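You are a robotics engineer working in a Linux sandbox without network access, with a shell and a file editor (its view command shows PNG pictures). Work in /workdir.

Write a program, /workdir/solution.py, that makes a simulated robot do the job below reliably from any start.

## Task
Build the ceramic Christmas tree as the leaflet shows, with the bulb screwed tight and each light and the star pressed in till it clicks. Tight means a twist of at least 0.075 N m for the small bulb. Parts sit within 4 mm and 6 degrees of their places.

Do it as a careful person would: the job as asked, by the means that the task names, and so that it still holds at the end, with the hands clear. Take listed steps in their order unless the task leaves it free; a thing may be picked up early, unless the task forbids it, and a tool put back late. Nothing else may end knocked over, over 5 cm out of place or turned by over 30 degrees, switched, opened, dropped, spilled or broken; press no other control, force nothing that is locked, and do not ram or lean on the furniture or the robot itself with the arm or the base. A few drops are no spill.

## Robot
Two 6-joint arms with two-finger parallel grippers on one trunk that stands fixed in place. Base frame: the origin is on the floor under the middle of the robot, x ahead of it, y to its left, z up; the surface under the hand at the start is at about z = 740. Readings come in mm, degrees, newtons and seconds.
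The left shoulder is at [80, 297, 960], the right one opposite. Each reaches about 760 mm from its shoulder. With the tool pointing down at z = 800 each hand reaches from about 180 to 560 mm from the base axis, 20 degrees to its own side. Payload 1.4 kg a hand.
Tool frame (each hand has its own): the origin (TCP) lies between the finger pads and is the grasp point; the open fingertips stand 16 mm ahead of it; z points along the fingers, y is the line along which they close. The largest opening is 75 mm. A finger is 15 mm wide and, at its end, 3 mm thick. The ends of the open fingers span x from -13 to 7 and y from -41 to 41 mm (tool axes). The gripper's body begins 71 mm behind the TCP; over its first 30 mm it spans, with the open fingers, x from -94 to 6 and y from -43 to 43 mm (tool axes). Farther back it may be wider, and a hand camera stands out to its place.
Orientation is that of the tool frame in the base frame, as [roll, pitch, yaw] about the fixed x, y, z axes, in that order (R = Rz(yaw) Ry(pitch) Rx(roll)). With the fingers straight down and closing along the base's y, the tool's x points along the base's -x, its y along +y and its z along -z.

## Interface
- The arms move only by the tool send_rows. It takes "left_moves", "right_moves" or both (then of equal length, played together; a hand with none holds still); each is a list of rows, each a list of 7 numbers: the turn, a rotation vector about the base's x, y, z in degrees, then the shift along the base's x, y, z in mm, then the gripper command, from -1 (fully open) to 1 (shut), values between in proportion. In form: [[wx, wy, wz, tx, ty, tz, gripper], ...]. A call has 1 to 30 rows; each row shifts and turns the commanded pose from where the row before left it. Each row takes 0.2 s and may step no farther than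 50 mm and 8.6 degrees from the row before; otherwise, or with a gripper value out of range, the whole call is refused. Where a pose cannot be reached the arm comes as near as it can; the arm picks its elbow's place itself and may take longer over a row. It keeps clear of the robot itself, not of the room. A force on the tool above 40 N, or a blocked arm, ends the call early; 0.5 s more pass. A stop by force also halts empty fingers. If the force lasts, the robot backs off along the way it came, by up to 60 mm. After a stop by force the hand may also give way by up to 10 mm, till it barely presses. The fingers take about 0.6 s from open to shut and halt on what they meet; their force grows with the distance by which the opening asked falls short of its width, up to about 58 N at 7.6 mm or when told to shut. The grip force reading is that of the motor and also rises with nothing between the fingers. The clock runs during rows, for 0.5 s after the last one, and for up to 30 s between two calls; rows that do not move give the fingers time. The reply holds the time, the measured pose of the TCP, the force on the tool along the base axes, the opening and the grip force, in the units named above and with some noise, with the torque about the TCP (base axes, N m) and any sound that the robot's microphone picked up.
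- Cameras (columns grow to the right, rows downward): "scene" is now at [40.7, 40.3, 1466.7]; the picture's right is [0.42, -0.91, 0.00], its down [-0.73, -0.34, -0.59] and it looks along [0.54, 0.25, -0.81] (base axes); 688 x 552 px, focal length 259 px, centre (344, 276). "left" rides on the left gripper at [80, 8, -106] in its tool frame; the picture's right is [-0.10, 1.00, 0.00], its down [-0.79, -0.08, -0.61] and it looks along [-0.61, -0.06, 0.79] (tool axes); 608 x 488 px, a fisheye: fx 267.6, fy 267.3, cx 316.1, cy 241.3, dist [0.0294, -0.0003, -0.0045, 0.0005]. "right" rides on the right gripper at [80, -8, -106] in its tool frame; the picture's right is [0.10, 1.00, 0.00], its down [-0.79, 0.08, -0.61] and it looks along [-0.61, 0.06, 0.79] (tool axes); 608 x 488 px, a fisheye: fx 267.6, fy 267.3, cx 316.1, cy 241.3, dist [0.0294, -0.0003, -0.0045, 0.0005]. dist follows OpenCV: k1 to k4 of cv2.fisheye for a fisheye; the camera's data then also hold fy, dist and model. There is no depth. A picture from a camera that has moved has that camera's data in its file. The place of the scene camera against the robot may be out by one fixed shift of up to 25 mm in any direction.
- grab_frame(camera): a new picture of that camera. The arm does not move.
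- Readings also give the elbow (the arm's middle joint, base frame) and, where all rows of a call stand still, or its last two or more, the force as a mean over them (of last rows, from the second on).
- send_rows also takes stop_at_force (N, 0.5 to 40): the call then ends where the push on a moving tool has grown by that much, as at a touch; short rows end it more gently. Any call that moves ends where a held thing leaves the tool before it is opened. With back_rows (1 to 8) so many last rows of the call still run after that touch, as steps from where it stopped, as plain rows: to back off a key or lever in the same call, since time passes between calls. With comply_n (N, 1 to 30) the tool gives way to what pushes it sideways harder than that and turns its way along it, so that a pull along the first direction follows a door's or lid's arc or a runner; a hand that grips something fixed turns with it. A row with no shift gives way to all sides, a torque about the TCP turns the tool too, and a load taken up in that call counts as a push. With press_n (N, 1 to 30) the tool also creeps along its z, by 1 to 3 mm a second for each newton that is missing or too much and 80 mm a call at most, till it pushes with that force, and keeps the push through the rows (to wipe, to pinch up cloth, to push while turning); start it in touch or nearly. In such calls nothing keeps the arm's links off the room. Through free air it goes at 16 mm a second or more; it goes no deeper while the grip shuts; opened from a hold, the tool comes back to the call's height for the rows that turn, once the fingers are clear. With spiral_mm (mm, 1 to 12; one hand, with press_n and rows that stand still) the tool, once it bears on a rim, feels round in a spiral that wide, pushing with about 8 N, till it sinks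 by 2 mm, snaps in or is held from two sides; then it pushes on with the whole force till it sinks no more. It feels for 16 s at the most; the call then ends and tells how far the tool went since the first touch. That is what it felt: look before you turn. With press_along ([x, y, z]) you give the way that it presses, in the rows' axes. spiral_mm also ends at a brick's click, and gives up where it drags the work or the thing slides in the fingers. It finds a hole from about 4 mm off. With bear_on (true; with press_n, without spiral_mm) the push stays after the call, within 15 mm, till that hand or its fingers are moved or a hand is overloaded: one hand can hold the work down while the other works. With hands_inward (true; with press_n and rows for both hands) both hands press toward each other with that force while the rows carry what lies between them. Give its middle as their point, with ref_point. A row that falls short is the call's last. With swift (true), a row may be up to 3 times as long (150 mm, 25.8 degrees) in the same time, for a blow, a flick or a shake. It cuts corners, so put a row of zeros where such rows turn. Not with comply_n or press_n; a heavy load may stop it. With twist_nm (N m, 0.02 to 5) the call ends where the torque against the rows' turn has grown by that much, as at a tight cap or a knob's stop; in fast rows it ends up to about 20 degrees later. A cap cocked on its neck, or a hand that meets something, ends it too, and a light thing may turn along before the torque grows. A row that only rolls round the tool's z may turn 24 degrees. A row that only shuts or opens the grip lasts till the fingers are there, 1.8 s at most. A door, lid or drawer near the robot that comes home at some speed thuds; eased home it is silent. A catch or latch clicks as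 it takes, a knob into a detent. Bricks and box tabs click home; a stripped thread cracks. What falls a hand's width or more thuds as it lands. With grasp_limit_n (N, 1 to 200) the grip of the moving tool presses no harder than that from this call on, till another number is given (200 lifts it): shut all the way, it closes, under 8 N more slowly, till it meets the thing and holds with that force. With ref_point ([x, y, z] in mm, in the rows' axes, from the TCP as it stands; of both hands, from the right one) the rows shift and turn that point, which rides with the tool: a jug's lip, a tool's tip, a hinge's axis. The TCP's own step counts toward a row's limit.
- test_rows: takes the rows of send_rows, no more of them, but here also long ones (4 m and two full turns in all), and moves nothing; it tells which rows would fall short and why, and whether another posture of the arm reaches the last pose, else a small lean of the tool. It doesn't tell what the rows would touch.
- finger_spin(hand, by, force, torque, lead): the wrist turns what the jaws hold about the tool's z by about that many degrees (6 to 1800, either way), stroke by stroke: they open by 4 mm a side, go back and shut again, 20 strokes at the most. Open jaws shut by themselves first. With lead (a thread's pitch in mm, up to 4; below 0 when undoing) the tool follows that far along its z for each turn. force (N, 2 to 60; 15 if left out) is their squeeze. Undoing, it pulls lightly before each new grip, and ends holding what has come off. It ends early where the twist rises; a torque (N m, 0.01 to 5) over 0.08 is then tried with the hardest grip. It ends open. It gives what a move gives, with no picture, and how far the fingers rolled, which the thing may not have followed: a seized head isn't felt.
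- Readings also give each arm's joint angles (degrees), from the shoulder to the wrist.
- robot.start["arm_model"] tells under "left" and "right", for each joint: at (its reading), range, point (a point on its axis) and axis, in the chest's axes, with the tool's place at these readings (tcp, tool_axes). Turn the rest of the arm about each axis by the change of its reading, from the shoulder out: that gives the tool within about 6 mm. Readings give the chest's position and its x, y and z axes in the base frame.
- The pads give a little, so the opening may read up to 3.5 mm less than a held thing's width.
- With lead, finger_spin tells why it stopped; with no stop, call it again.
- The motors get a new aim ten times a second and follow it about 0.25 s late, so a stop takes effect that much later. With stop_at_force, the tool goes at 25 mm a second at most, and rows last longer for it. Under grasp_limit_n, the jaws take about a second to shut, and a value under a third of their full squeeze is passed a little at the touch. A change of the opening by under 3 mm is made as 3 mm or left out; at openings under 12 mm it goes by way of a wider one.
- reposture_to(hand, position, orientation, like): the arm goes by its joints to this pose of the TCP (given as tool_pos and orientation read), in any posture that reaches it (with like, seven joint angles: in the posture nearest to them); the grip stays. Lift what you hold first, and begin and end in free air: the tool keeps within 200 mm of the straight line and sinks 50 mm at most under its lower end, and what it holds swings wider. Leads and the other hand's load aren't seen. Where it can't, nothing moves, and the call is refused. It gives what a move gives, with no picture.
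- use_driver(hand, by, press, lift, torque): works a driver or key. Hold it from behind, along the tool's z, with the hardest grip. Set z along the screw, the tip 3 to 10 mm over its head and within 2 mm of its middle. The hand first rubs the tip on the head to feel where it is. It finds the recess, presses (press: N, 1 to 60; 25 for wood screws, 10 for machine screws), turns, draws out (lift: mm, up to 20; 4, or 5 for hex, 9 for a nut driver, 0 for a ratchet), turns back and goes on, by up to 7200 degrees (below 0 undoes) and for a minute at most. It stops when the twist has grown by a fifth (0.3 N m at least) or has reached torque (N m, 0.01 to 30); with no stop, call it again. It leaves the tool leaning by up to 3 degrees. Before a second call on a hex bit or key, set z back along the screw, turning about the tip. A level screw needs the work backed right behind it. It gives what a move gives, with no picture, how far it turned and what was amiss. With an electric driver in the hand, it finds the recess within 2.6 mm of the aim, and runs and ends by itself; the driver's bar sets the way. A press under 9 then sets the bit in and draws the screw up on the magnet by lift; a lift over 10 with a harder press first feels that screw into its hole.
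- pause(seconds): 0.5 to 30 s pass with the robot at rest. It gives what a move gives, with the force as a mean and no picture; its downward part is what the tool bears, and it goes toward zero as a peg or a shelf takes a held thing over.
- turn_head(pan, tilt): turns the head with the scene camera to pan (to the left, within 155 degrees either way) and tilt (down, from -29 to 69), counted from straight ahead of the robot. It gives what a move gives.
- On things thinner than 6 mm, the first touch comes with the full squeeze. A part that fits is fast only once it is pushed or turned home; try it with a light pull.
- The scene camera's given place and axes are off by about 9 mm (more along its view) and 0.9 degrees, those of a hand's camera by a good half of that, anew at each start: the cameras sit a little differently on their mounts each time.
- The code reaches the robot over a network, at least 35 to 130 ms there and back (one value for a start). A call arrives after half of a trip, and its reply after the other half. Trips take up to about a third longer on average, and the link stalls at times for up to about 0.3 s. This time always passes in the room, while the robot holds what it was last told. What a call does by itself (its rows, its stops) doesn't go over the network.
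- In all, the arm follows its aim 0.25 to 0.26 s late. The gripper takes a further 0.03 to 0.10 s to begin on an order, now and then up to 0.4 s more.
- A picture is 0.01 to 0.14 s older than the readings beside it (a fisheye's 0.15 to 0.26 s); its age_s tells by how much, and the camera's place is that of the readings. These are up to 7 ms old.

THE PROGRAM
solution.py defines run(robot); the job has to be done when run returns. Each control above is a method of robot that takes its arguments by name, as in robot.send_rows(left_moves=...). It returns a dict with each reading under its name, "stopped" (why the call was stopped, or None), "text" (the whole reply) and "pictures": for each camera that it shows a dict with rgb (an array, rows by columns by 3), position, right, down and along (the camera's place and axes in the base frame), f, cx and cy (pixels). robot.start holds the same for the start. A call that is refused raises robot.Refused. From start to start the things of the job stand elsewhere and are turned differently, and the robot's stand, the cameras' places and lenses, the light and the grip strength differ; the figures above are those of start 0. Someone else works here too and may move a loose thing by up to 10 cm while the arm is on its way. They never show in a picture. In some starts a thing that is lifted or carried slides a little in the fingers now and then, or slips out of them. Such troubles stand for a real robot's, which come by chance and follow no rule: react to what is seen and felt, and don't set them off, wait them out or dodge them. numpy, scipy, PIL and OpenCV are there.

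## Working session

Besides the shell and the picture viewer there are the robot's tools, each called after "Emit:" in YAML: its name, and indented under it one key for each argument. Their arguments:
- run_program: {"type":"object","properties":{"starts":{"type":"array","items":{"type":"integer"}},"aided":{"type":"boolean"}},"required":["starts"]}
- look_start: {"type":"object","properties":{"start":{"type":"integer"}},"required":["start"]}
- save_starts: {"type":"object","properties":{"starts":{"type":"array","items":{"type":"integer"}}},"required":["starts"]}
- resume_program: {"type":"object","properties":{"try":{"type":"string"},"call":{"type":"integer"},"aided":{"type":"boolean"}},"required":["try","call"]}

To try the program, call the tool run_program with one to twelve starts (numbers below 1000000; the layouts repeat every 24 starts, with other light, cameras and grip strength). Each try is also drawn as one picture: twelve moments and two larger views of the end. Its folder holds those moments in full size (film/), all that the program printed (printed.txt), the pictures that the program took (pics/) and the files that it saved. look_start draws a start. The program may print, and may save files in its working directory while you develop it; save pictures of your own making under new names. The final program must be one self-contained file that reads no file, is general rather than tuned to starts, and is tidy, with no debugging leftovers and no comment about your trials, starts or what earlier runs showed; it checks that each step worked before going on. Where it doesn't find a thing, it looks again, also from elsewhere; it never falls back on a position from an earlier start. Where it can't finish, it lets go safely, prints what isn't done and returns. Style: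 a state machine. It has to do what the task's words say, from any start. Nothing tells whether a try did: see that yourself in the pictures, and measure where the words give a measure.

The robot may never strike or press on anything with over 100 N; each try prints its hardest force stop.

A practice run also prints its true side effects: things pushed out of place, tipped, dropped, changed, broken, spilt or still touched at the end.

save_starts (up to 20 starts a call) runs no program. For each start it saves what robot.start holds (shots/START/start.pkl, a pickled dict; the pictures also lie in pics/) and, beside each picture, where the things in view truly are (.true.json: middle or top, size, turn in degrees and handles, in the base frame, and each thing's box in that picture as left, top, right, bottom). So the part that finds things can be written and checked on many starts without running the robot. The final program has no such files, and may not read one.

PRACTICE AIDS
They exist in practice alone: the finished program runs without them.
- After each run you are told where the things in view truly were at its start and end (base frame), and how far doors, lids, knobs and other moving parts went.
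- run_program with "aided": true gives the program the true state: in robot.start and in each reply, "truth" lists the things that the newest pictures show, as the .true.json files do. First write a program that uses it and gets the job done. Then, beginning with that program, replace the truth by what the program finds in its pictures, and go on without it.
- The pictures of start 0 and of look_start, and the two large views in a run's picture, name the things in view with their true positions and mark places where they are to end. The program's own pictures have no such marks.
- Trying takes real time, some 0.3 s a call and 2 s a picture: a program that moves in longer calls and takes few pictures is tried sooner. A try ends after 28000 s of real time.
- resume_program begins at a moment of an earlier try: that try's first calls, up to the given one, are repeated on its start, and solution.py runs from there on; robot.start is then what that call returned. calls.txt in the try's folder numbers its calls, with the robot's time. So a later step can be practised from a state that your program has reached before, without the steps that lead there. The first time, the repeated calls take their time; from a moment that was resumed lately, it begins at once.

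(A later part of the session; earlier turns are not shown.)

Emit:
run_program:
  starts: [0,2,6,15,17,22]
  aided: true

```text
start 0: the program ran to its end; ended at 117 s after 70 calls; force stops 0; side effects: none; picture: runs/015_start0/film.png
truly, at the start (base frame, mm): tree base middle [464.0, 243.0, 763.0], turned -87.0 degrees; large tree tier middle [435.0, 441.0, 776.0], turned -180.0 degrees; middle tree tier middle [317.0, 671.0, 773.0], turned 151.0 degrees; small tree tier middle [595.0, 642.0, 781.0], turned -55.0 degrees; small bulb middle [274.0, -16.0, 751.0], turned -138.0 degrees; red peg light middle [292.0, -171.0, 746.0], turned -46.0 degrees; red peg light middle [588.0, -11.0, 746.0], turned -21.0 degrees; red peg light middle [282.0, 133.0, 746.0], turned -61.0 degrees; red peg light middle [391.0, 132.0, 746.0], turned -155.0 degrees; red peg light middle [507.0, -215.0, 746.0], turned 58.0 degrees; yellow peg light middle [264.0, 220.0, 746.0], turned -22.0 degrees; yellow peg light middle [577.0, 218.0, 746.0], turned -156.0 degrees; yellow peg light middle [478.0, 112.0, 746.0], turned 149.0 degrees; yellow peg light middle [368.0, -179.0, 746.0], turned 52.0 degrees; yellow peg light middle [543.0, 124.0, 746.0], turned -164.0 degrees; blue peg light middle [340.0, 228.0, 746.0], turned -150.0 degrees
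truly, at the end (base frame, mm): tree base middle [464.0, 243.0, 763.0], turned -87.0 degrees; large tree tier middle [435.0, 441.0, 776.0], turned -180.0 degrees; middle tree tier middle [317.0, 671.0, 773.0], turned 151.0 degrees; small tree tier middle [595.0, 642.0, 781.0], turned -55.0 degrees; small bulb middle [274.0, -16.0, 751.0], turned -138.0 degrees; red peg light middle [292.0, -171.0, 746.0], turned -46.0 degrees; red peg light middle [588.0, -11.0, 746.0], turned -21.0 degrees; red peg light middle [658.0, -122.0, 746.0], turned -170.0 degrees; red peg light middle [282.0, 133.0, 746.0], turned -61.0 degrees; red peg light middle [391.0, 132.0, 746.0], turned -155.0 degrees; red peg light middle [507.0, -215.0, 746.0], turned 58.0 degrees; yellow peg light middle [264.0, 220.0, 746.0], turned -22.0 degrees; yellow peg light middle [577.0, 218.0, 746.0], turned -156.0 degrees; yellow peg light middle [478.0, 112.0, 746.0], turned 149.0 degrees; yellow peg light middle [368.0, -179.0, 746.0], turned 52.0 degrees; yellow peg light middle [543.0, 124.0, 746.0], turned -164.0 degrees
right 17 (15, array([326.84,  52.04,  -0.2 ]))
16 15; 16 15; 16 15; 15 14; 16 15; 16 15; 13 12; 15 14; 14 13; left 16 (15, array([325.18,  84.65,  -0.57]))
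16 15; 16 15; 16 15; 16 15; 16 15; 16 15; 16 15; 16 15; 17 15; board [374.15 126.88   7.51] 0.48658641412448234 2.710789918899536
[ -8.67   0.8   -0.18  -3.8   -0.65  -0.84   3.71   3.04   1.14  -0.19  -0.46  -0.42 -18.39  20.76   2.39   0.31  -1.11]
[  7.88   0.34   0.49  -1.99   1.77  -0.78   2.98  -1.61 -11.43  -0.36  -0.2    0.8   72.5   34.25  -1.21   0.52  -1.04]

start 2: the program ran to its end; ended at 125 s after 70 calls; force stops 0; side effects: none; picture: runs/015_start2/film.png
truly, at the start (base frame, mm): tree base middle [592.0, 217.0, 763.0], turned -156.0 degrees; large tree tier middle [564.0, 472.0, 776.0], turned -49.0 degrees; middle tree tier middle [376.0, 618.0, 773.0], turned -38.0 degrees; small tree tier middle [687.0, 726.0, 781.0], turned 121.0 degrees; small bulb middle [301.0, -50.0, 751.0], turned -175.0 degrees; red peg light middle [629.0, -30.0, 746.0], turned -96.0 degrees; red peg light middle [424.0, 300.0, 746.0], turned -32.0 degrees; red peg light middle [376.0, 213.0, 746.0], turned 4.0 degrees; red peg light middle [319.0, -118.0, 746.0], turned -177.0 degrees; red peg light middle [358.0, -179.0, 746.0], turned -8.0 degrees; red peg light middle [453.0, -232.0, 746.0], turned 10.0 degrees; yellow peg light middle [345.0, 29.0, 746.0], turned -100.0 degrees; yellow peg light middle [448.0, 198.0, 746.0], turned 9.0 degrees; yellow peg light middle [309.0, 227.0, 746.0], turned 36.0 degrees; yellow peg light middle [640.0, 42.0, 746.0], turned 60.0 degrees; yellow peg light middle [580.0, -83.0, 746.0], turned 45.0 degrees
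truly, at the end (base frame, mm): tree base middle [592.0, 217.0, 763.0], turned -156.0 degrees; large tree tier middle [564.0, 472.0, 776.0], turned -49.0 degrees; middle tree tier middle [376.0, 618.0, 773.0], turned -38.0 degrees; small tree tier middle [687.0, 726.0, 781.0], turned 121.0 degrees; small bulb middle [301.0, -50.0, 751.0], turned -175.0 degrees; red peg light middle [629.0, -30.0, 746.0], turned -96.0 degrees; red peg light middle [424.0, 300.0, 746.0], turned -32.0 degrees; red peg light middle [376.0, 213.0, 746.0], turned 4.0 degrees; red peg light middle [319.0, -118.0, 746.0], turned -177.0 degrees; red peg light middle [358.0, -179.0, 746.0], turned -8.0 degrees; red peg light middle [453.0, -232.0, 746.0], turned 10.0 degrees; yellow peg light middle [345.0, 29.0, 746.0], turned -100.0 degrees; yellow peg light middle [448.0, 198.0, 746.0], turned 9.0 degrees; yellow peg light middle [309.0, 227.0, 746.0], turned 36.0 degrees; yellow peg light middle [640.0, 42.0, 746.0], turned 60.0 degrees; yellow peg light middle [580.0, -83.0, 746.0], turned 45.0 degrees
right 17 (14, array([377.32,  58.9 ,   4.22]))
16 15; 16 15; 16 15; 16 15; 15 15; 16 15; 16 15; 16 15; 16 15; left 16 (15, array([384.48,  79.7 ,   2.64]))
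16 15; 16 15; 16 15; 16 15; 16 15; 16 15; 16 15; 16 15; 16 15; board [426.79  92.04   0.88] 0.31579970996557855 1.350809097290039
[-1.38  0.31  0.22 -2.26  0.54 -1.15  2.63 -0.37 -2.05  0.52  0.03  1.67 17.66 21.46  0.53 -0.16 -0.74]
[ 0.09 -0.34  0.12  0.16  0.37  2.12 -3.5  -0.95  2.87 -0.39 -0.54  1.26 35.6  30.53 -2.38  0.11 -0.4 ]

start 6: the program ran to its end; ended at 116 s after 70 calls; force stops 0; side effects: none; picture: runs/015_start6/film.png
truly, at the start (base frame, mm): tree base middle [500.0, 250.0, 763.0], turned -90.0 degrees; large tree tier middle [498.0, 471.0, 776.0], turned -23.0 degrees; middle tree tier middle [396.0, 727.0, 773.0], turned -141.0 degrees; small tree tier middle [577.0, 694.0, 781.0], turned 176.0 degrees; small bulb middle [445.0, 116.0, 751.0], turned -151.0 degrees; red peg light middle [476.0, -241.0, 746.0], turned 26.0 degrees; red peg light middle [299.0, -54.0, 746.0], turned 66.0 degrees; red peg light middle [619.0, 271.0, 746.0], turned 161.0 degrees; red peg light middle [520.0, 125.0, 746.0], turned -113.0 degrees; red peg light middle [310.0, 102.0, 746.0], turned 64.0 degrees; red peg light middle [444.0, -29.0, 768.0], turned -112.0 degrees; yellow peg light middle [351.0, 323.0, 746.0], turned -83.0 degrees; yellow peg light middle [290.0, 212.0, 746.0], turned -112.0 degrees; yellow peg light middle [323.0, 15.0, 746.0], turned -86.0 degrees; yellow peg light middle [593.0, -73.0, 746.0], turned -65.0 degrees; yellow peg light middle [342.0, 232.0, 746.0], turned 168.0 degrees
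truly, at the end (base frame, mm): tree base middle [500.0, 250.0, 763.0], turned -90.0 degrees; large tree tier middle [498.0, 471.0, 776.0], turned -23.0 degrees; middle tree tier middle [396.0, 727.0, 773.0], turned -141.0 degrees; small tree tier middle [577.0, 694.0, 781.0], turned 176.0 degrees; small bulb middle [445.0, 116.0, 751.0], turned -151.0 degrees; red peg light middle [476.0, -241.0, 746.0], turned 26.0 degrees; red peg light middle [299.0, -54.0, 746.0], turned 66.0 degrees; red peg light middle [619.0, 271.0, 746.0], turned 161.0 degrees; red peg light middle [520.0, 125.0, 746.0], turned -113.0 degrees; red peg light middle [310.0, 102.0, 746.0], turned 64.0 degrees; red peg light middle [444.0, -29.0, 768.0], turned -112.0 degrees; yellow peg light middle [351.0, 323.0, 746.0], turned -83.0 degrees; yellow peg light middle [290.0, 212.0, 746.0], turned -112.0 degrees; yellow peg light middle [323.0, 15.0, 746.0], turned -86.0 degrees; yellow peg light middle [593.0, -73.0, 746.0], turned -65.0 degrees; yellow peg light middle [342.0, 232.0, 746.0], turned 168.0 degrees
right 14 (13, array([388.99,  51.1 ,   0.54]))
14 13; 15 14; 15 14; 15 14; 12 11; 14 14; 15 14; 15 14; 15 14; left 13 (12, array([410.74,   3.18,   5.74]))
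16 14; 15 14; 15 14; 15 14; 14 14; 15 13; 15 14; 15 14; 15 13; board [485.79 104.47   7.68] 1.0410711152910714 2.3697152137756348
[ -2.93   5.73  -3.02   5.13   0.69   0.97  -2.43   8.11 -10.74   0.56   0.31   1.14  87.43  52.41  -6.95  -2.09  -3.07]
[  3.31   0.58   0.44   1.57   3.56  -2.83  -0.24   1.17 -11.89  -0.09  -0.03  -0.02 113.14  61.63  -2.01   0.83  -0.81]

start 15: the program ran to its end; ended at 118 s after 70 calls; force stops 0; side effects: none; picture: runs/015_start15/film.png
truly, at the start (base frame, mm): tree base middle [550.0, 150.0, 763.0], turned -90.0 degrees; large tree tier middle [485.0, 375.0, 776.0], turned -17.0 degrees; middle tree tier middle [485.0, 569.0, 773.0], turned -25.0 degrees; small tree tier middle [658.0, 647.0, 781.0], turned 81.0 degrees; small bulb middle [355.0, -217.0, 751.0], turned 104.0 degrees; red peg light middle [739.0, -26.0, 746.0], turned 85.0 degrees; red peg light middle [590.0, -288.0, 746.0], turned 175.0 degrees; red peg light middle [395.0, -38.0, 746.0], turned 140.0 degrees; red peg light middle [465.0, -286.0, 746.0], turned -30.0 degrees; red peg light middle [371.0, -172.0, 746.0], turned -169.0 degrees; red peg light middle [401.0, 163.0, 746.0], turned -178.0 degrees; yellow peg light middle [400.0, 224.0, 746.0], turned -127.0 degrees; yellow peg light middle [346.0, -277.0, 746.0], turned -126.0 degrees; yellow peg light middle [428.0, 117.0, 746.0], turned 13.0 degrees; yellow peg light middle [378.0, 55.0, 746.0], turned 14.0 degrees; yellow peg light middle [674.0, 5.0, 746.0], turned 52.0 degrees
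truly, at the end (base frame, mm): tree base middle [550.0, 150.0, 763.0], turned -90.0 degrees; large tree tier middle [485.0, 375.0, 776.0], turned -17.0 degrees; middle tree tier middle [485.0, 569.0, 773.0], turned -25.0 degrees; small tree tier middle [658.0, 647.0, 781.0], turned 81.0 degrees; small bulb middle [355.0, -217.0, 751.0], turned 104.0 degrees; red peg light middle [739.0, -26.0, 746.0], turned 85.0 degrees; red peg light middle [590.0, -288.0, 746.0], turned 175.0 degrees; red peg light middle [395.0, -38.0, 746.0], turned 140.0 degrees; red peg light middle [465.0, -286.0, 746.0], turned -30.0 degrees; red peg light middle [371.0, -172.0, 746.0], turned -169.0 degrees; red peg light middle [401.0, 163.0, 746.0], turned -178.0 degrees; yellow peg light middle [400.0, 224.0, 746.0], turned -127.0 degrees; yellow peg light middle [346.0, -277.0, 746.0], turned -126.0 degrees; yellow peg light middle [428.0, 117.0, 746.0], turned 13.0 degrees; yellow peg light middle [378.0, 55.0, 746.0], turned 14.0 degrees; yellow peg light middle [674.0, 5.0, 746.0], turned 52.0 degrees
right 15 (14, array([460.07, -22.32,   2.06]))
16 15; 15 14; 16 15; 15 15; 16 15; 16 15; 16 15; 15 14; 16 15; left 14 (12, array([434.29, -57.05,   0.58]))
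15 13; 14 13; 16 15; 16 15; 16 15; 16 15; 16 15; 16 15; 16 15; board [484.34 111.57  15.55] 3.9680717070655587 1.9545235633850098
[-13.72  -2.05   0.61   2.32   1.21  -0.73   1.89   2.59 -11.24   1.05  -0.21  -0.16 -27.3   23.02  -1.9    1.35   0.2 ]
[ 14.19   0.07  -0.26   3.55  -1.3   -0.47   4.1   -2.6   -3.4   -0.48  -0.65   1.54 130.97  65.48  -6.97   1.15  -0.42]

start 17: the program ran to its end; ended at 80 s after 49 calls; force stops 0; side effects: none; picture: runs/015_start17/film.png
truly, at the start (base frame, mm): tree base middle [480.0, 290.0, 763.0], turned -81.0 degrees; large tree tier middle [454.0, 522.0, 776.0], turned 8.0 degrees; middle tree tier middle [405.0, 735.0, 773.0], turned -117.0 degrees; small tree tier middle [657.0, 721.0, 781.0], turned -4.0 degrees; small bulb middle [283.0, -55.0, 751.0], turned 159.0 degrees; red peg light middle [615.0, 63.0, 746.0], turned 6.0 degrees; red peg light middle [460.0, -133.0, 746.0], turned 15.0 degrees; red peg light middle [665.0, 279.0, 746.0], turned -144.0 degrees; red peg light middle [302.0, 125.0, 746.0], turned 41.0 degrees; red peg light middle [353.0, 98.0, 746.0], turned 73.0 degrees; yellow peg light middle [302.0, 207.0, 746.0], turned -28.0 degrees; yellow peg light middle [314.0, 30.0, 746.0], turned -116.0 degrees; yellow peg light middle [587.0, 175.0, 746.0], turned 7.0 degrees; yellow peg light middle [676.0, 178.0, 746.0], turned 46.0 degrees; yellow peg light middle [593.0, -18.0, 746.0], turned -114.0 degrees; blue peg light middle [359.0, 246.0, 746.0], turned 108.0 degrees
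truly, at the end (base frame, mm): tree base middle [480.0, 290.0, 763.0], turned -81.0 degrees; large tree tier middle [454.0, 522.0, 776.0], turned 8.0 degrees; middle tree tier middle [405.0, 735.0, 773.0], turned -117.0 degrees; small tree tier middle [657.0, 721.0, 781.0], turned -4.0 degrees; small bulb middle [283.0, -55.0, 751.0], turned 159.0 degrees; red peg light middle [615.0, 63.0, 746.0], turned 6.0 degrees; red peg light middle [460.0, -133.0, 746.0], turned 15.0 degrees; red peg light middle [665.0, 279.0, 746.0], turned -144.0 degrees; red peg light middle [302.0, 125.0, 746.0], turned 41.0 degrees; red peg light middle [660.0, -82.0, 746.0], turned 84.0 degrees; red peg light middle [353.0, 98.0, 746.0], turned 73.0 degrees; yellow peg light middle [302.0, 207.0, 746.0], turned -28.0 degrees; yellow peg light middle [314.0, 30.0, 746.0], turned -116.0 degrees; yellow peg light middle [587.0, 175.0, 746.0], turned 7.0 degrees; yellow peg light middle [676.0, 178.0, 746.0], turned 46.0 degrees; yellow peg light middle [593.0, -18.0, 746.0], turned -114.0 degrees
right 9 None
left 16 (15, array([391.83,  77.69,   1.5 ]))
16 15; 16 15; 16 15; 16 15; 16 15; 16 15; 16 15; 16 15; 17 14; board [455.66 164.66   0.26] 0.7445732685641389 0.8315029144287109
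[-0.86  2.25 -0.7   2.84  0.81 -0.34 -1.99 10.4   7.56 -0.48 -0.48  0.35 68.06 47.06 -5.04 -0.57 -1.88]
[0. 0. 0. 0. 0. 0. 0. 0. 0. 0. 0. 0. 0. 0. 0. 0. 0.]

start 22: the program ran to its end; ended at 124 s after 70 calls; force stops 0; side effects: none; picture: runs/015_start22/film.png
truly, at the start (base frame, mm): tree base middle [546.0, 315.0, 763.0], turned 83.0 degrees; large tree tier middle [609.0, 516.0, 776.0], turned 5.0 degrees; middle tree tier middle [457.0, 784.0, 773.0], turned 93.0 degrees; small tree tier middle [628.0, 776.0, 781.0], turned -35.0 degrees; small bulb middle [461.0, 170.0, 751.0], turned -153.0 degrees; red peg light middle [434.0, 281.0, 746.0], turned -111.0 degrees; red peg light middle [705.0, 81.0, 746.0], turned 52.0 degrees; red peg light middle [475.0, -132.0, 746.0], turned -163.0 degrees; red peg light middle [394.0, 383.0, 746.0], turned 78.0 degrees; red peg light middle [568.0, 173.0, 746.0], turned 80.0 degrees; red peg light middle [351.0, 196.0, 746.0], turned 42.0 degrees; yellow peg light middle [461.0, 424.0, 746.0], turned 4.0 degrees; yellow peg light middle [413.0, 186.0, 746.0], turned 2.0 degrees; yellow peg light middle [612.0, 171.0, 746.0], turned 138.0 degrees; yellow peg light middle [345.0, 312.0, 746.0], turned -72.0 degrees; yellow peg light middle [525.0, 75.0, 768.0], turned -120.0 degrees
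truly, at the end (base frame, mm): tree base middle [546.0, 315.0, 763.0], turned 83.0 degrees; large tree tier middle [609.0, 516.0, 776.0], turned 5.0 degrees; middle tree tier middle [457.0, 784.0, 773.0], turned 93.0 degrees; small tree tier middle [628.0, 776.0, 781.0], turned -35.0 degrees; small bulb middle [461.0, 170.0, 751.0], turned -153.0 degrees; red peg light middle [434.0, 281.0, 746.0], turned -111.0 degrees; red peg light middle [705.0, 81.0, 746.0], turned 52.0 degrees; red peg light middle [475.0, -132.0, 746.0], turned -163.0 degrees; red peg light middle [394.0, 383.0, 746.0], turned 78.0 degrees; red peg light middle [568.0, 173.0, 746.0], turned 80.0 degrees; red peg light middle [351.0, 196.0, 746.0], turned 42.0 degrees; yellow peg light middle [461.0, 424.0, 746.0], turned 4.0 degrees; yellow peg light middle [413.0, 186.0, 746.0], turned 2.0 degrees; yellow peg light middle [612.0, 171.0, 746.0], turned 138.0 degrees; yellow peg light middle [345.0, 312.0, 746.0], turned -72.0 degrees; yellow peg light middle [525.0, 75.0, 768.0], turned -120.0 degrees
right 11 (10, array([434.74,  98.75,   4.51]))
14 13; 15 14; 15 14; 15 14; 15 14; 15 14; 15 14; 15 14; 14 13; left 15 (14, array([459.49,  80.91,   3.25]))
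14 13; 16 14; 15 14; 15 14; 14 14; 14 14; 15 14; 15 14; 15 14; board [487.57 266.58  11.3 ] 1.9123246780443242 1.4082562923431396
[-11.83   2.79  -1.99   5.14   0.08  -0.11   2.51   8.07 -14.33  -0.09   0.43   2.    27.96  74.29 -10.61  -0.38  -2.1 ]
[ 10.19   2.58   1.86  -3.69  -2.21   1.68  -0.24   9.48  -7.85   1.17   0.74   0.69 125.2   85.67   1.17   2.03  -2.06]
```

```bash
cd /workdir; ls; wc -l dev/src/* dev/*.py dev/ex/*
```

```text
__pycache__
dev
pics
runs
shots
solution.py
start0
   78 dev/src/10_geometry.py
  117 dev/src/20_arm.py
  108 dev/src/25_view.py
  103 dev/src/30_rig.py
   91 dev/src/40_calibrate.py
   45 dev/calib1.py
   51 dev/calib2.py
   18 dev/calib3.py
   24 dev/calib4.py
   35 dev/calib5.py
   39 dev/cam.py
   78 dev/exlib.py
   30 dev/kin.py
   20 dev/lib.py
   16 dev/mont.py
   26 dev/truecam.py
   58 dev/vis.py
    6 dev/xhead.py
   62 dev/xlib.py
   23 dev/ex/e1.py
    8 dev/ex/e2.py
   19 dev/ex/e3.py
   23 dev/ex/e4.py
   24 dev/ex/e5.py
   15 dev/ex/e6.py
   12 dev/ex/e7.py
   26 dev/ex/e8.py
 1155 total
```

```bash
cd /workdir; cat dev/src/10_geometry.py dev/src/20_arm.py dev/src/25_view.py
```

```text
import cv2
import numpy as np
from scipy.spatial.transform import Rotation

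# ---------------------------------------------------------------- geometry

UP = np.array([0.0, 0.0, 1.0])
TABLE = 740.0


def turn(vector):
    """Rotation matrix of a rotation vector in degrees."""
    return cv2.Rodrigues(np.radians(np.asarray(vector, float)))[0]


def turn_of(matrix):
    """Rotation vector, in degrees, of a rotation matrix."""
    return Rotation.from_matrix(matrix).as_rotvec(degrees=True)


def unit(v):
    v = np.asarray(v, float)
    return v / np.linalg.norm(v, axis=-1, keepdims=True)


def cross(a, b):
    return np.array([a[1] * b[2] - a[2] * b[1], a[2] * b[0] - a[0] * b[2], a[0] * b[1] - a[1] * b[0]])


def heading(degrees):
    return np.array([np.cos(np.radians(degrees)), np.sin(np.radians(degrees)), 0.0])


def bearing(v):
    return float(np.degrees(np.arctan2(v[1], v[0])))


def wrap(angle, period=360.0):
    return (angle + period / 2) % period - period / 2


def angle_between(a, b):
    return float(np.degrees(np.arccos(np.clip(unit(a) @ unit(b), -1, 1))))


def frame_along(axis):
    """Some rotation whose z is the given axis."""
    axis = unit(axis)
    x = unit(cross(np.eye(3)[np.argmin(np.abs(axis))], axis))
    return np.array([x, cross(axis, x), axis]).T


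def attitude(yaw, pitch=0.0, roll=0.0):
    """Tool rotation: fingers down, leaned toward the heading yaw by pitch, the camera trailing."""
    return turn([0, 0, yaw]) @ turn([0, -pitch, 0]) @ turn([roll, 0, 0]) @ np.diag([-1.0, 1.0, -1.0])


def least_squares(residual, x, step, rounds=12):
    """Levenberg-Marquardt with forward differences of the given steps."""
    x, step = np.array(x, float), np.array(step, float)
    r, damping = residual(x), 1e-3
    for _ in range(rounds):
        jac = np.array([residual(x + e) - r for e in np.diag(step)]).T
        normal, gradient = jac.T @ jac, jac.T @ r
        for _ in range(6):
            move = -np.linalg.solve(normal + np.diag(damping * np.diag(normal) + 1e-9), gradient)
            trial = residual(x + move * step)
            if trial @ trial < r @ r:
                damping /= 5
                break
            damping *= 10
        else:
            break
        x, r = x + move * step, trial
        if np.abs(move).max() < 0.2:
            break
    return x, r


# ---------------------------------------------------------------- arms

JOINTS = [0, 1, 3, 4, 5, 6]
DEAD_BAND = np.array([0.05, 0.2, 0.1, 0.4, 0.45, 0.45])
PLAY = np.array([0.07, 0.0, 0.0, 0.03, 0.09, 0.08])
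SAG = np.array([0.0, 0.045, 0.0, 0.42, 1.1, 0.0])
# Calibration: joint offsets, camera shift and turn on its mount, shift and lean of the arm's foot.
SPREAD = np.array([2.5, 2.5, 2.5, 2.5, 2.5, 2.5, 6, 6, 6, 1.5, 1.5, 1.5, 10, 10, 5, 1, 1])


class Arm:
    """Kinematics of one arm, both as its motors read it and as it truly stands."""

    def __init__(self, name, start):
        self.name, self.side = name, 1 if name == "left" else -1
        model, chest = start["arm_model"][name], np.array(start["chest position"], float)
        self.home = np.array(model["at"], float)[JOINTS]
        self.limits = np.array(model["range"], float)[JOINTS]
        self.points = np.array(model["point"], float)[JOINTS] + chest
        self.axes = unit(np.array(model["axis"], float)[JOINTS])
        self.tcp = np.array(model["tcp"], float) + chest
        self.tool = Rotation.from_matrix(np.array(model["tool_axes"]).T).as_matrix()
        self.foot = self.points[0]
        self.calibration, self.gains = np.zeros(17), None
        self.q, self.drift, self.grip = self.home.copy(), np.zeros(6), -1.0
        self.read(start)
        self.aim = self.q.copy()
        position, rotation = self.forward(self.q)
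        picture = start["pictures"][name]
        self.lens_at = rotation.T @ (np.array(picture["position"]) - position)
        self.lens_axes = rotation.T @ picture_axes(picture)

    def chain(self, q):
        rotation, shift, points, axes = np.eye(3), np.zeros(3), [], []
        for point, axis, angle in zip(self.points, self.axes, q - self.home):
            points.append(rotation @ point + shift)
            axes.append(rotation @ axis)
            step = turn(axis * angle)
            shift = shift + rotation @ (point - step @ point)
            rotation = rotation @ step
        return rotation @ self.tcp + shift, rotation @ self.tool, np.array(points), np.array(axes)

    def forward(self, q):
        return self.chain(q)[:2]

    def inverse(self, position, rotation, q):
        """Joint angles near q for a pose as read, and what is left of the error."""
        q, weight = np.array(q, float), np.array([1, 1, 1, 4, 4, 4.0])
        for _ in range(30):
            at, facing, points, axes = self.chain(q)
            miss = cv2.Rodrigues(rotation @ facing.T)[0][:, 0]
            error = np.r_[position - at, np.degrees(miss)] * weight
            if np.abs(error).max() < 0.01:
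                break
            jac = np.vstack([np.radians(np.cross(axes, at - points).T), axes.T]) * weight[:, None]
            step = np.linalg.solve(jac.T @ jac + 0.01 * np.eye(6), jac.T @ error)
            q = np.clip(q + step * min(1, 20 / np.abs(step).max()), *self.limits.T)
        return q, np.linalg.norm(error)

    def read(self, reply):
        self.force = np.array(reply[self.name + "_ft_force"], float)
        self.torque = np.array(reply[self.name + "_wrist_torque"], float)
        self.gap = float(reply[self.name + "_finger_gap"])
        rotation = Rotation.from_euler("xyz", reply[self.name + "_orientation"], degrees=True).as_matrix()
        rough = np.array(reply[self.name + "_joint angles"], float)[JOINTS]
        self.note(self.inverse(np.array(reply[self.name + "_tool_pos"], float), rotation, rough)[0])

    def note(self, q):
        """Take new joint angles, and from their change the side on which each joint's play lies."""
        change = q - self.q
        self.drift = np.clip(self.drift + np.where(np.abs(change) > 0.08, change, 0) / 0.12, -1, 1)
        self.q = q

    def bend(self, q, drift):
        """How far the links lie from the motors under their own weight and by their play."""
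        at, facing, points, axes = self.chain(q)
        centres = np.vstack([(points[1:5] + points[2:6]) / 2, at + facing @ [-38, 0, -105]])
        weights = np.array([1.2, 0.9, 0.45, 0.4, 0.7]) * 9.81e-3
        torque = np.zeros(6)
        for i in (1, 3, 4):
            lever = weights[i - 1:] @ (centres[i - 1:] - points[i])
            torque[i] = axes[i] @ cross(UP, lever)
        return SAG * torque - PLAY * drift

    def true_pose(self, bent, calibration):
        position, rotation = self.forward(bent + calibration[:6])
        lean = turn([calibration[15], calibration[16], 0])
        return self.foot + lean @ (position - self.foot) + calibration[12:15], lean @ rotation

    def pose(self, q=None):
        """True pose of the tool, now or at the given motor angles."""
        drift = self.drift if q is None else 0.0
        q = self.q if q is None else q
        return self.true_pose(q + self.bend(q, drift), self.calibration)

    def mount(self, calibration=None):
        """True place and axes of the camera in the tool frame."""
        c = self.calibration if calibration is None else calibration
        return self.lens_at + c[6:9], turn(c[9:12]) @ self.lens_axes

    def solve(self, position, rotation, seed=None):
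        """Motor angles for a true pose, or None where it lies out of reach."""
        c = self.calibration
        lean = turn([c[15], c[16], 0]).T
        position = self.foot + lean @ (np.asarray(position, float) - c[12:15] - self.foot)
        bent, error = self.inverse(position, lean @ rotation, self.q if seed is None else seed)
        q = bent - c[:6]
        q = q - self.bend(q, 0.0)
        if error > 0.3 or np.any(q < self.limits[:, 0] + 1.5) or np.any(q > self.limits[:, 1] - 1.5):
            return None
        return q


def picture_axes(picture):
    return Rotation.from_matrix(np.array([picture["right"], picture["down"], picture["along"]]).T).as_matrix()



# ---------------------------------------------------------------- pictures

class View:
    """One picture of a hand's fisheye camera, with the pose it was taken from."""

    def __init__(self, picture, arm):
        self.arm = arm
        if arm.gains is None:
            arm.gains = white_balance(picture["rgb"])
        self.rgb = np.asarray(picture["rgb"], np.float32) * arm.gains
        self.focal = np.array([picture["f"], picture["fy"]], float)
        self.centre = np.array([picture["cx"], picture["cy"]], float)
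        self.dist = np.array(picture["dist"], float)
        q = arm.inverse(arm.forward(arm.q)[0], picture_axes(picture) @ arm.lens_axes.T, arm.q)[0]
        self.bent = q + arm.bend(q, arm.drift)
        self.place()

    def place(self, calibration=None):
        """Work out where tool and camera truly stood."""
        calibration = self.arm.calibration if calibration is None else calibration
        self.tool_at, self.tool_axes = self.arm.true_pose(self.bent, calibration)
        at, axes = self.arm.mount(calibration)
        self.at, self.axes = self.tool_at + self.tool_axes @ at, self.tool_axes @ axes

    def stretch(self, angle):
        k, square = self.dist, angle * angle
        return 1 + square * (k[0] + square * (k[1] + square * (k[2] + square * k[3])))

    def project(self, points):
        local = (np.asarray(points, float) - self.at) @ self.axes
        radius = np.hypot(local[..., 0], local[..., 1])
        angle = np.minimum(np.arctan2(radius, local[..., 2]), 1.6)
        scale = angle * self.stretch(angle) / np.maximum(radius, 1e-9)
        return local[..., :2] * scale[..., None] * self.focal + self.centre

    def rays(self, pixels):
        flat = (np.asarray(pixels, float) - self.centre) / self.focal
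        radius = np.linalg.norm(flat, axis=-1)
        angle = radius
        for _ in range(5):
            angle = radius / self.stretch(angle)
        scale = np.sin(angle) / np.maximum(radius, 1e-9)
        return np.concatenate([flat * scale[..., None], np.cos(angle)[..., None]], -1) @ self.axes.T

    def on_level(self, pixels, z):
        rays = self.rays(pixels)
        return self.at + rays * ((z - self.at[2]) / np.minimum(rays[..., 2], -1e-3))[..., None]

    def sample(self, points):
        """Colours seen at an array (rows by columns) of points."""
        pixels = self.project(points).astype(np.float32)
        return cv2.remap(self.rgb, pixels[..., 0], pixels[..., 1], cv2.INTER_LINEAR)

    def plan(self, middle, reach, step):
        """The level through middle as seen from above, and the point under each of its pixels."""
        span = np.arange(-reach, reach + step / 2, step)
        points = np.stack([*np.meshgrid(span, span, indexing="ij"), np.zeros((len(span),) * 2)], -1) + middle
        return self.sample(points), points


def white_balance(rgb):
    """Gains that make the table, which fills most of the picture, a neutral grey."""
    patch = np.asarray(rgb, np.float32)[20:200:3, 120:500:3].reshape(-1, 3)
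    level = patch.mean(1)
    grey = patch[(level > 90) & (level < 245) & (np.ptp(patch, axis=1) < 0.3 * level)]
    white = np.median(grey, 0) if len(grey) > 200 else np.ones(3)
    return (white.mean() / white).astype(np.float32)


def disc(radius, step, inner=0.0, sector=None):
    """Averaging kernel over a disc, a ring or a sixth of a ring."""
    half = int(np.ceil(radius / step))
    x, y = np.mgrid[-half:half + 1, -half:half + 1] * step
    r = np.hypot(x, y)
    weight = np.clip((radius - r) / step + 0.5, 0, 1) * np.clip((r - inner) / step + 0.5 + (inner == 0), 0, 1)
    if sector is not None:
        weight = weight * (np.abs(wrap(np.degrees(np.arctan2(y, x)) - 60 * sector)) <= 30)
    return (weight / weight.sum()).astype(np.float32)


def peaks(score, points, least, apart):
    """Places of a map's local maxima, to a fraction of a pixel, strongest first."""
    top = (score >= cv2.dilate(score, np.ones((apart, apart), np.uint8))) & (score > least)
    top[:1], top[-1:], top[:, :1], top[:, -1:] = False, False, False, False
    found = []
    for i, j in sorted(zip(*np.nonzero(top)), key=lambda ij: -score[ij]):
        place = points[i, j].copy()
        for a, b in ((1, 0), (0, 1)):
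            low, mid, high = score[i - a, j - b], score[i, j], score[i + a, j + b]
            place += (points[i + a, j + b] - points[i, j]) * 0.5 * (high - low) / max(2 * mid - low - high, 1e-6)
        found.append(place)
    return np.array(found).reshape(-1, 3)


def open_sockets(view, middle, reach):
    """Middles of the empty white sockets whose mouths lie about level with middle."""
    step = 0.6
    rgb, points = view.plan(middle, reach, step)
    white = rgb.min(2)
    ring = np.array([cv2.filter2D(white, -1, disc(6.2, step, 4.2, k)) for k in range(6)])
    hole = cv2.filter2D(white, -1, disc(2.6, step))
    rough = (ring.min(0) - hole) / (ring.max(0) + 20)
    fine = (cv2.filter2D(white, -1, disc(6.0, step, 3.4)) - hole) / (ring.max(0) + 20)
    tint = cv2.filter2D(np.ptp(rgb, axis=2), -1, disc(6.0, step)) / (ring.mean(0) + 20)
    likely = cv2.dilate(((rough > 0.2) & (tint < 0.3)).astype(np.uint8), np.ones((3, 3), np.uint8))
    return peaks(np.where(likely > 0, fine, 0).astype(np.float32), points, 0.2, 9)
```

```bash
cd /workdir; cat dev/src/30_rig.py dev/src/40_calibrate.py; cat dev/build.sh dev/x.sh; cat dev/lib.py
```

```text
# ---------------------------------------------------------------- motion

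class Trouble(Exception):
    """A step went wrong in a way that a new attempt may mend."""


class Rig:
    """Both arms and their cameras, driven in true coordinates."""

    def __init__(self, robot):
        self.robot = robot
        self.left, self.right = Arm("left", robot.start), Arm("right", robot.start)
        self.arms = (self.left, self.right)
        self.reply = robot.start

    def take(self, reply):
        self.reply = reply
        for arm in self.arms:
            arm.read(reply)
        return reply

    def look(self, arm):
        return View(self.robot.grab_frame(camera=arm.name)["pictures"][arm.name], arm)

    def play(self, arm, path, still=2, **options):
        """Lead the arm's aim through joint angles, one row each. Returns why it stopped, or None."""
        poses = [arm.forward(q) for q in [arm.aim, *path, *[path[-1] if len(path) else arm.aim] * still]]
        rows = [[*map(float, turn_of(b[1] @ a[1].T)), *map(float, b[0] - a[0]), arm.grip]
                for a, b in zip(poses, poses[1:])]
        for first in range(0, len(rows), 30):
            reply = self.take(self.robot.send_rows(**{arm.name + "_moves": rows[first:first + 30]}, **options))
            if reply["stopped"]:
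                arm.aim = arm.q.copy()
                return reply["stopped"]
        if len(path):
            arm.aim = np.array(path[-1])
        return None

    def steps(self, arm, a, b, speed):
        """Joint angles from a to b, in steps of at most speed mm."""
        count = 1
        while True:
            path = [a + (b - a) * k / count for k in range(count + 1)]
            poses = [arm.forward(q) for q in path]
            worst = max(max(np.linalg.norm(u[0] - v[0]) / speed,
                            np.linalg.norm(turn_of(u[1] @ v[1].T)) / min(8.0, speed / 3))
                        for u, v in zip(poses, poses[1:]))
            if worst <= 1:
                return path[1:]
            count = max(count + 1, int(count * worst))

    def follow(self, arm, angles, speed=35.0, **options):
        """Bring the motors through the given angles, aiming past each by the joints' dead band."""
        path, last, aim = [], arm.q, arm.aim
        for q in angles:
            goal = q + DEAD_BAND * np.clip((q - last) / DEAD_BAND, -1, 1)
            path += self.steps(arm, aim, goal, speed)
            last, aim = q, goal
        return self.play(arm, path, **options)

    def line(self, arm, position, rotation, q=None):
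        """Motor angles along the straight way to a true pose, or None."""
        q = arm.q if q is None else q
        start, facing = arm.pose(q)
        swing = turn_of(rotation @ facing.T)
        count = int(1 + max(np.linalg.norm(position - start) / 25, np.linalg.norm(swing) / 6))
        angles = []
        for k in np.arange(1, count + 1) / count:
            q = arm.solve(start + (position - start) * k, turn(swing * k) @ facing, q)
            if q is None:
                return None
            angles.append(q)
        return angles

    def move(self, arm, position, rotation, speed=30.0, **options):
        angles = self.line(arm, np.asarray(position, float), rotation)
        if angles is None:
            raise Trouble("out of reach")
        return self.follow(arm, angles, speed, **options)

    def nudge(self, arm, shift, point=(0, 0, 0), **options):
        """Shift a point of the tool by a few millimetres with the three big joints alone."""
        at, facing, points, axes = arm.chain(arm.q)
        jac = np.radians(np.cross(axes, at + facing @ point - points).T)
        step = np.r_[np.linalg.solve(jac[:, :3], shift), 0, 0, 0]
        return self.play(arm, self.steps(arm, arm.aim, arm.aim + step, 10.0), **options)

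    def settle(self, arm, goal, point=(0, 0, 0), within=0.6, rounds=6):
        """Bring a point of the tool exactly to a goal."""
        for _ in range(rounds):
            position, rotation = arm.pose()
            miss = goal - position - rotation @ point
            if np.linalg.norm(miss) < within:
                break
            self.nudge(arm, 0.8 * miss, point, still=1)

    def jaws(self, arm, gap, force=200.0, still=3):
        """Open or shut the fingers to a gap, pressing no harder than force."""
        arm.grip = float(np.clip(1 - gap / 37.5, -1, 1))
        self.play(arm, [], still=still, grasp_limit_n=force)
        return arm.gap


# ---------------------------------------------------------------- calibration

BOARD_TOP = 758.4
BOARD_HOLES = np.array([(40.0 * i, -34.0 * j, 0.0) for i in range(3) for j in range(6 - i)])
BOARD_MIDDLE = np.array([45.0, -70.0, 0.0])


def on_board(board, points):
    """Points given from the board's first hole, in the base frame. A board is x, y and its turn."""
    return np.asarray(points, float) @ turn([0, 0, board[2]]).T + [board[0], board[1], BOARD_TOP]


def dark_holes(view, middle, reach):
    """Middles of the small dark holes in wood, level with the board's top."""
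    rgb, points = view.plan(np.r_[middle[:2], BOARD_TOP], reach, 1.0)
    ring = np.array([cv2.filter2D(rgb, -1, disc(8.0, 1.0, 5.0, k)) for k in range(6)]) + 1
    red, green, blue = np.moveaxis(ring, -1, 0)
    wood = ((red > 1.4 * blue) & (red < 3.6 * blue) & (red > 1.08 * green) & (red < 1.7 * green)).all(0)
    wood &= red.min(0) > 0.72 * red.max(0)
    score = 1 - cv2.filter2D(rgb[..., 0], -1, disc(2.8, 1.0)) / red.mean(0)
    return peaks(np.where(cv2.dilate(wood.astype(np.uint8), np.ones((3, 3))) > 0, score, 0), points, 0.22, 11)


def match_board(holes):
    """Which of the board's holes these are: their places, their numbers and the board. Or None."""
    best, flat = None, holes[:, :2] @ [1, 1j]
    grid = BOARD_HOLES[:, :2] @ [1, 1j]
    for a in flat:
        for b in flat:
            scale = (b - a) / (grid[2] - grid[0])
            if not 0.82 < abs(scale) < 1.2 or abs(np.angle(scale, deg=True)) > 60:
                continue
            for origin in grid[[0, 1, 6, 7, 11]]:
                local = (flat - a) / scale + origin
                for limit in (11, 7, 3):
                    distance = np.abs(local[:, None] - grid)
                    number, near = distance.argmin(1), distance.min(1) < limit
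                    if near.sum() < 10:
                        break
                    terms = np.c_[flat.real, flat.imag, np.ones(len(flat))]
                    local = terms @ np.linalg.lstsq(terms[near], grid[number[near]], rcond=None)[0]
                else:
                    if best is None or near.sum() > best[0].sum():
                        best = near, number
    if best is None:
        return None
    near, number = best
    seen, known = flat[near], grid[number[near]]
    angle = np.angle(np.sum((seen - seen.mean()) * np.conj(known - known.mean())))
    origin = seen.mean() - known.mean() * np.exp(1j * angle)
    return holes[near], number[near], np.array([origin.real, origin.imag, np.degrees(angle)])


def adjust(arms, sightings, board):
    """Fit the board and the arms' calibrations to sightings of the holes. Returns the board and the misfit."""
    def residual(x):
        calibrations = {arm: x[3 + 17 * k:20 + 17 * k] for k, arm in enumerate(arms)}
        parts = [c / SPREAD for c in calibrations.values()]
        for view, pixels, numbers in sightings:
            view.place(calibrations[view.arm])
            miss = (view.project(on_board(x[:3], BOARD_HOLES[numbers])) - pixels).ravel()
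            parts.append(miss / (1 + miss ** 2 / 4) ** 0.25)
        return np.concatenate(parts)

    start = np.concatenate([board, *[arm.calibration for arm in arms]])
    x, r = least_squares(residual, start, np.concatenate([[0.1, 0.1, 0.03], *[SPREAD / 100] * len(arms)]), 25)
    for k, arm in enumerate(arms):
        arm.calibration = x[3 + 17 * k:20 + 17 * k]
    for view, _, _ in sightings:
        view.place()
    return x[:3], r[17 * len(arms):].std()


def viewpoints(arm, target, count):
    """Motor angles, as unlike each other as may be, from which the camera sees the target."""
    random, found = np.random.default_rng(0), []
    for _ in range(250):
        yaw = bearing(target - arm.foot) + random.uniform(-85, 85)
        rotation = attitude(yaw, random.uniform(-15, 50), random.uniform(-25, 25))
        camera = target - unit(rotation @ [-0.22, 0, 1]) * random.uniform(200, 300)
        position = camera - rotation @ arm.mount()[0]
        if min(position[2], camera[2]) > 885 and position[0] < 560:
            q = arm.solve(position, rotation, arm.home)
            if q is not None and q[3] > -50:
                found.append(q)
    chosen = found[:1]
    while len(chosen) < min(count, len(found)):
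        chosen.append(max(found, key=lambda q: min(np.linalg.norm((q - c) * [2, 1, 1, 1, 1, 0.5]) for c in chosen)))
    return sorted(chosen, key=lambda q: q[0])
#!/bin/bash
# build.sh [experiment.py]
cd /workdir; cat dev/src/*.py "$@" > solution.py; python3 -m py_compile solution.py
#!/bin/bash
cd /workdir; dev/build.sh dev/xhead.py dev/xlib.py "$@"
import glob,pickle,json,os,sys
exec(compile(''.join(open(f).read() for f in sorted(glob.glob('/workdir/dev/src/*.py'))),'/tmp/all.py','exec'))
open('/tmp/all.py','w').write(''.join(open(f).read() for f in sorted(glob.glob('/workdir/dev/src/*.py'))))
np.set_printoptions(precision=2,suppress=True,linewidth=170)
CAL0={'left':[-0.22,0.84,-0.24,-3.9,-0.55,-0.45,0.97,0.64,0.39,-0.63,-0.07,-0.81,-16.36,1.22,0.88,0.07,-1.37],'right':[0.41,0.12,0.08,-1.53,1.58,-1.09,2.38,-1.28,-10.33,-0.41,-0.26,1.34,-7.46,2.03,-1.23,0.03,-1.17]}
def start(i): return pickle.load(open(f'/workdir/shots/{i}/start.pkl','rb'))
def picture(f):
    d=json.load(open(f[:-4]+'.json')); d['rgb']=cv2.imread(f)[...,::-1].copy(); return d
def arm0(name,st=0,cal=None):
    A=Arm(name,start(st)); A.calibration=np.array((cal or CAL0)[name]); return A
def views(run,cal=None,st=0):
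    """View for every hand picture of an XRig run, with its log entry"""
    log=[e for e in pickle.load(open(f'/workdir/runs/{run}/log.pkl','rb')) if 'pic' in e]
    fs=[f for f in sorted(glob.glob(f'/workdir/runs/{run}/pics/*.png')) if not os.path.basename(f).startswith('000')]
    fs=fs[len(fs)-len(log):]; out={}; A={n:arm0(n,st,cal) for n in('left','right')}
    for f,e in zip(fs,log):
        if e['pic']=='scene': continue
        a=A[e['pic']]; k=int(e['pic']=='right'); a.q=e['q'][k]; a.drift=e['drift'][k]
        v=View(picture(f),a); v.e=e; v.f=f; out[os.path.basename(f)[:-4]]=v
    return out
```

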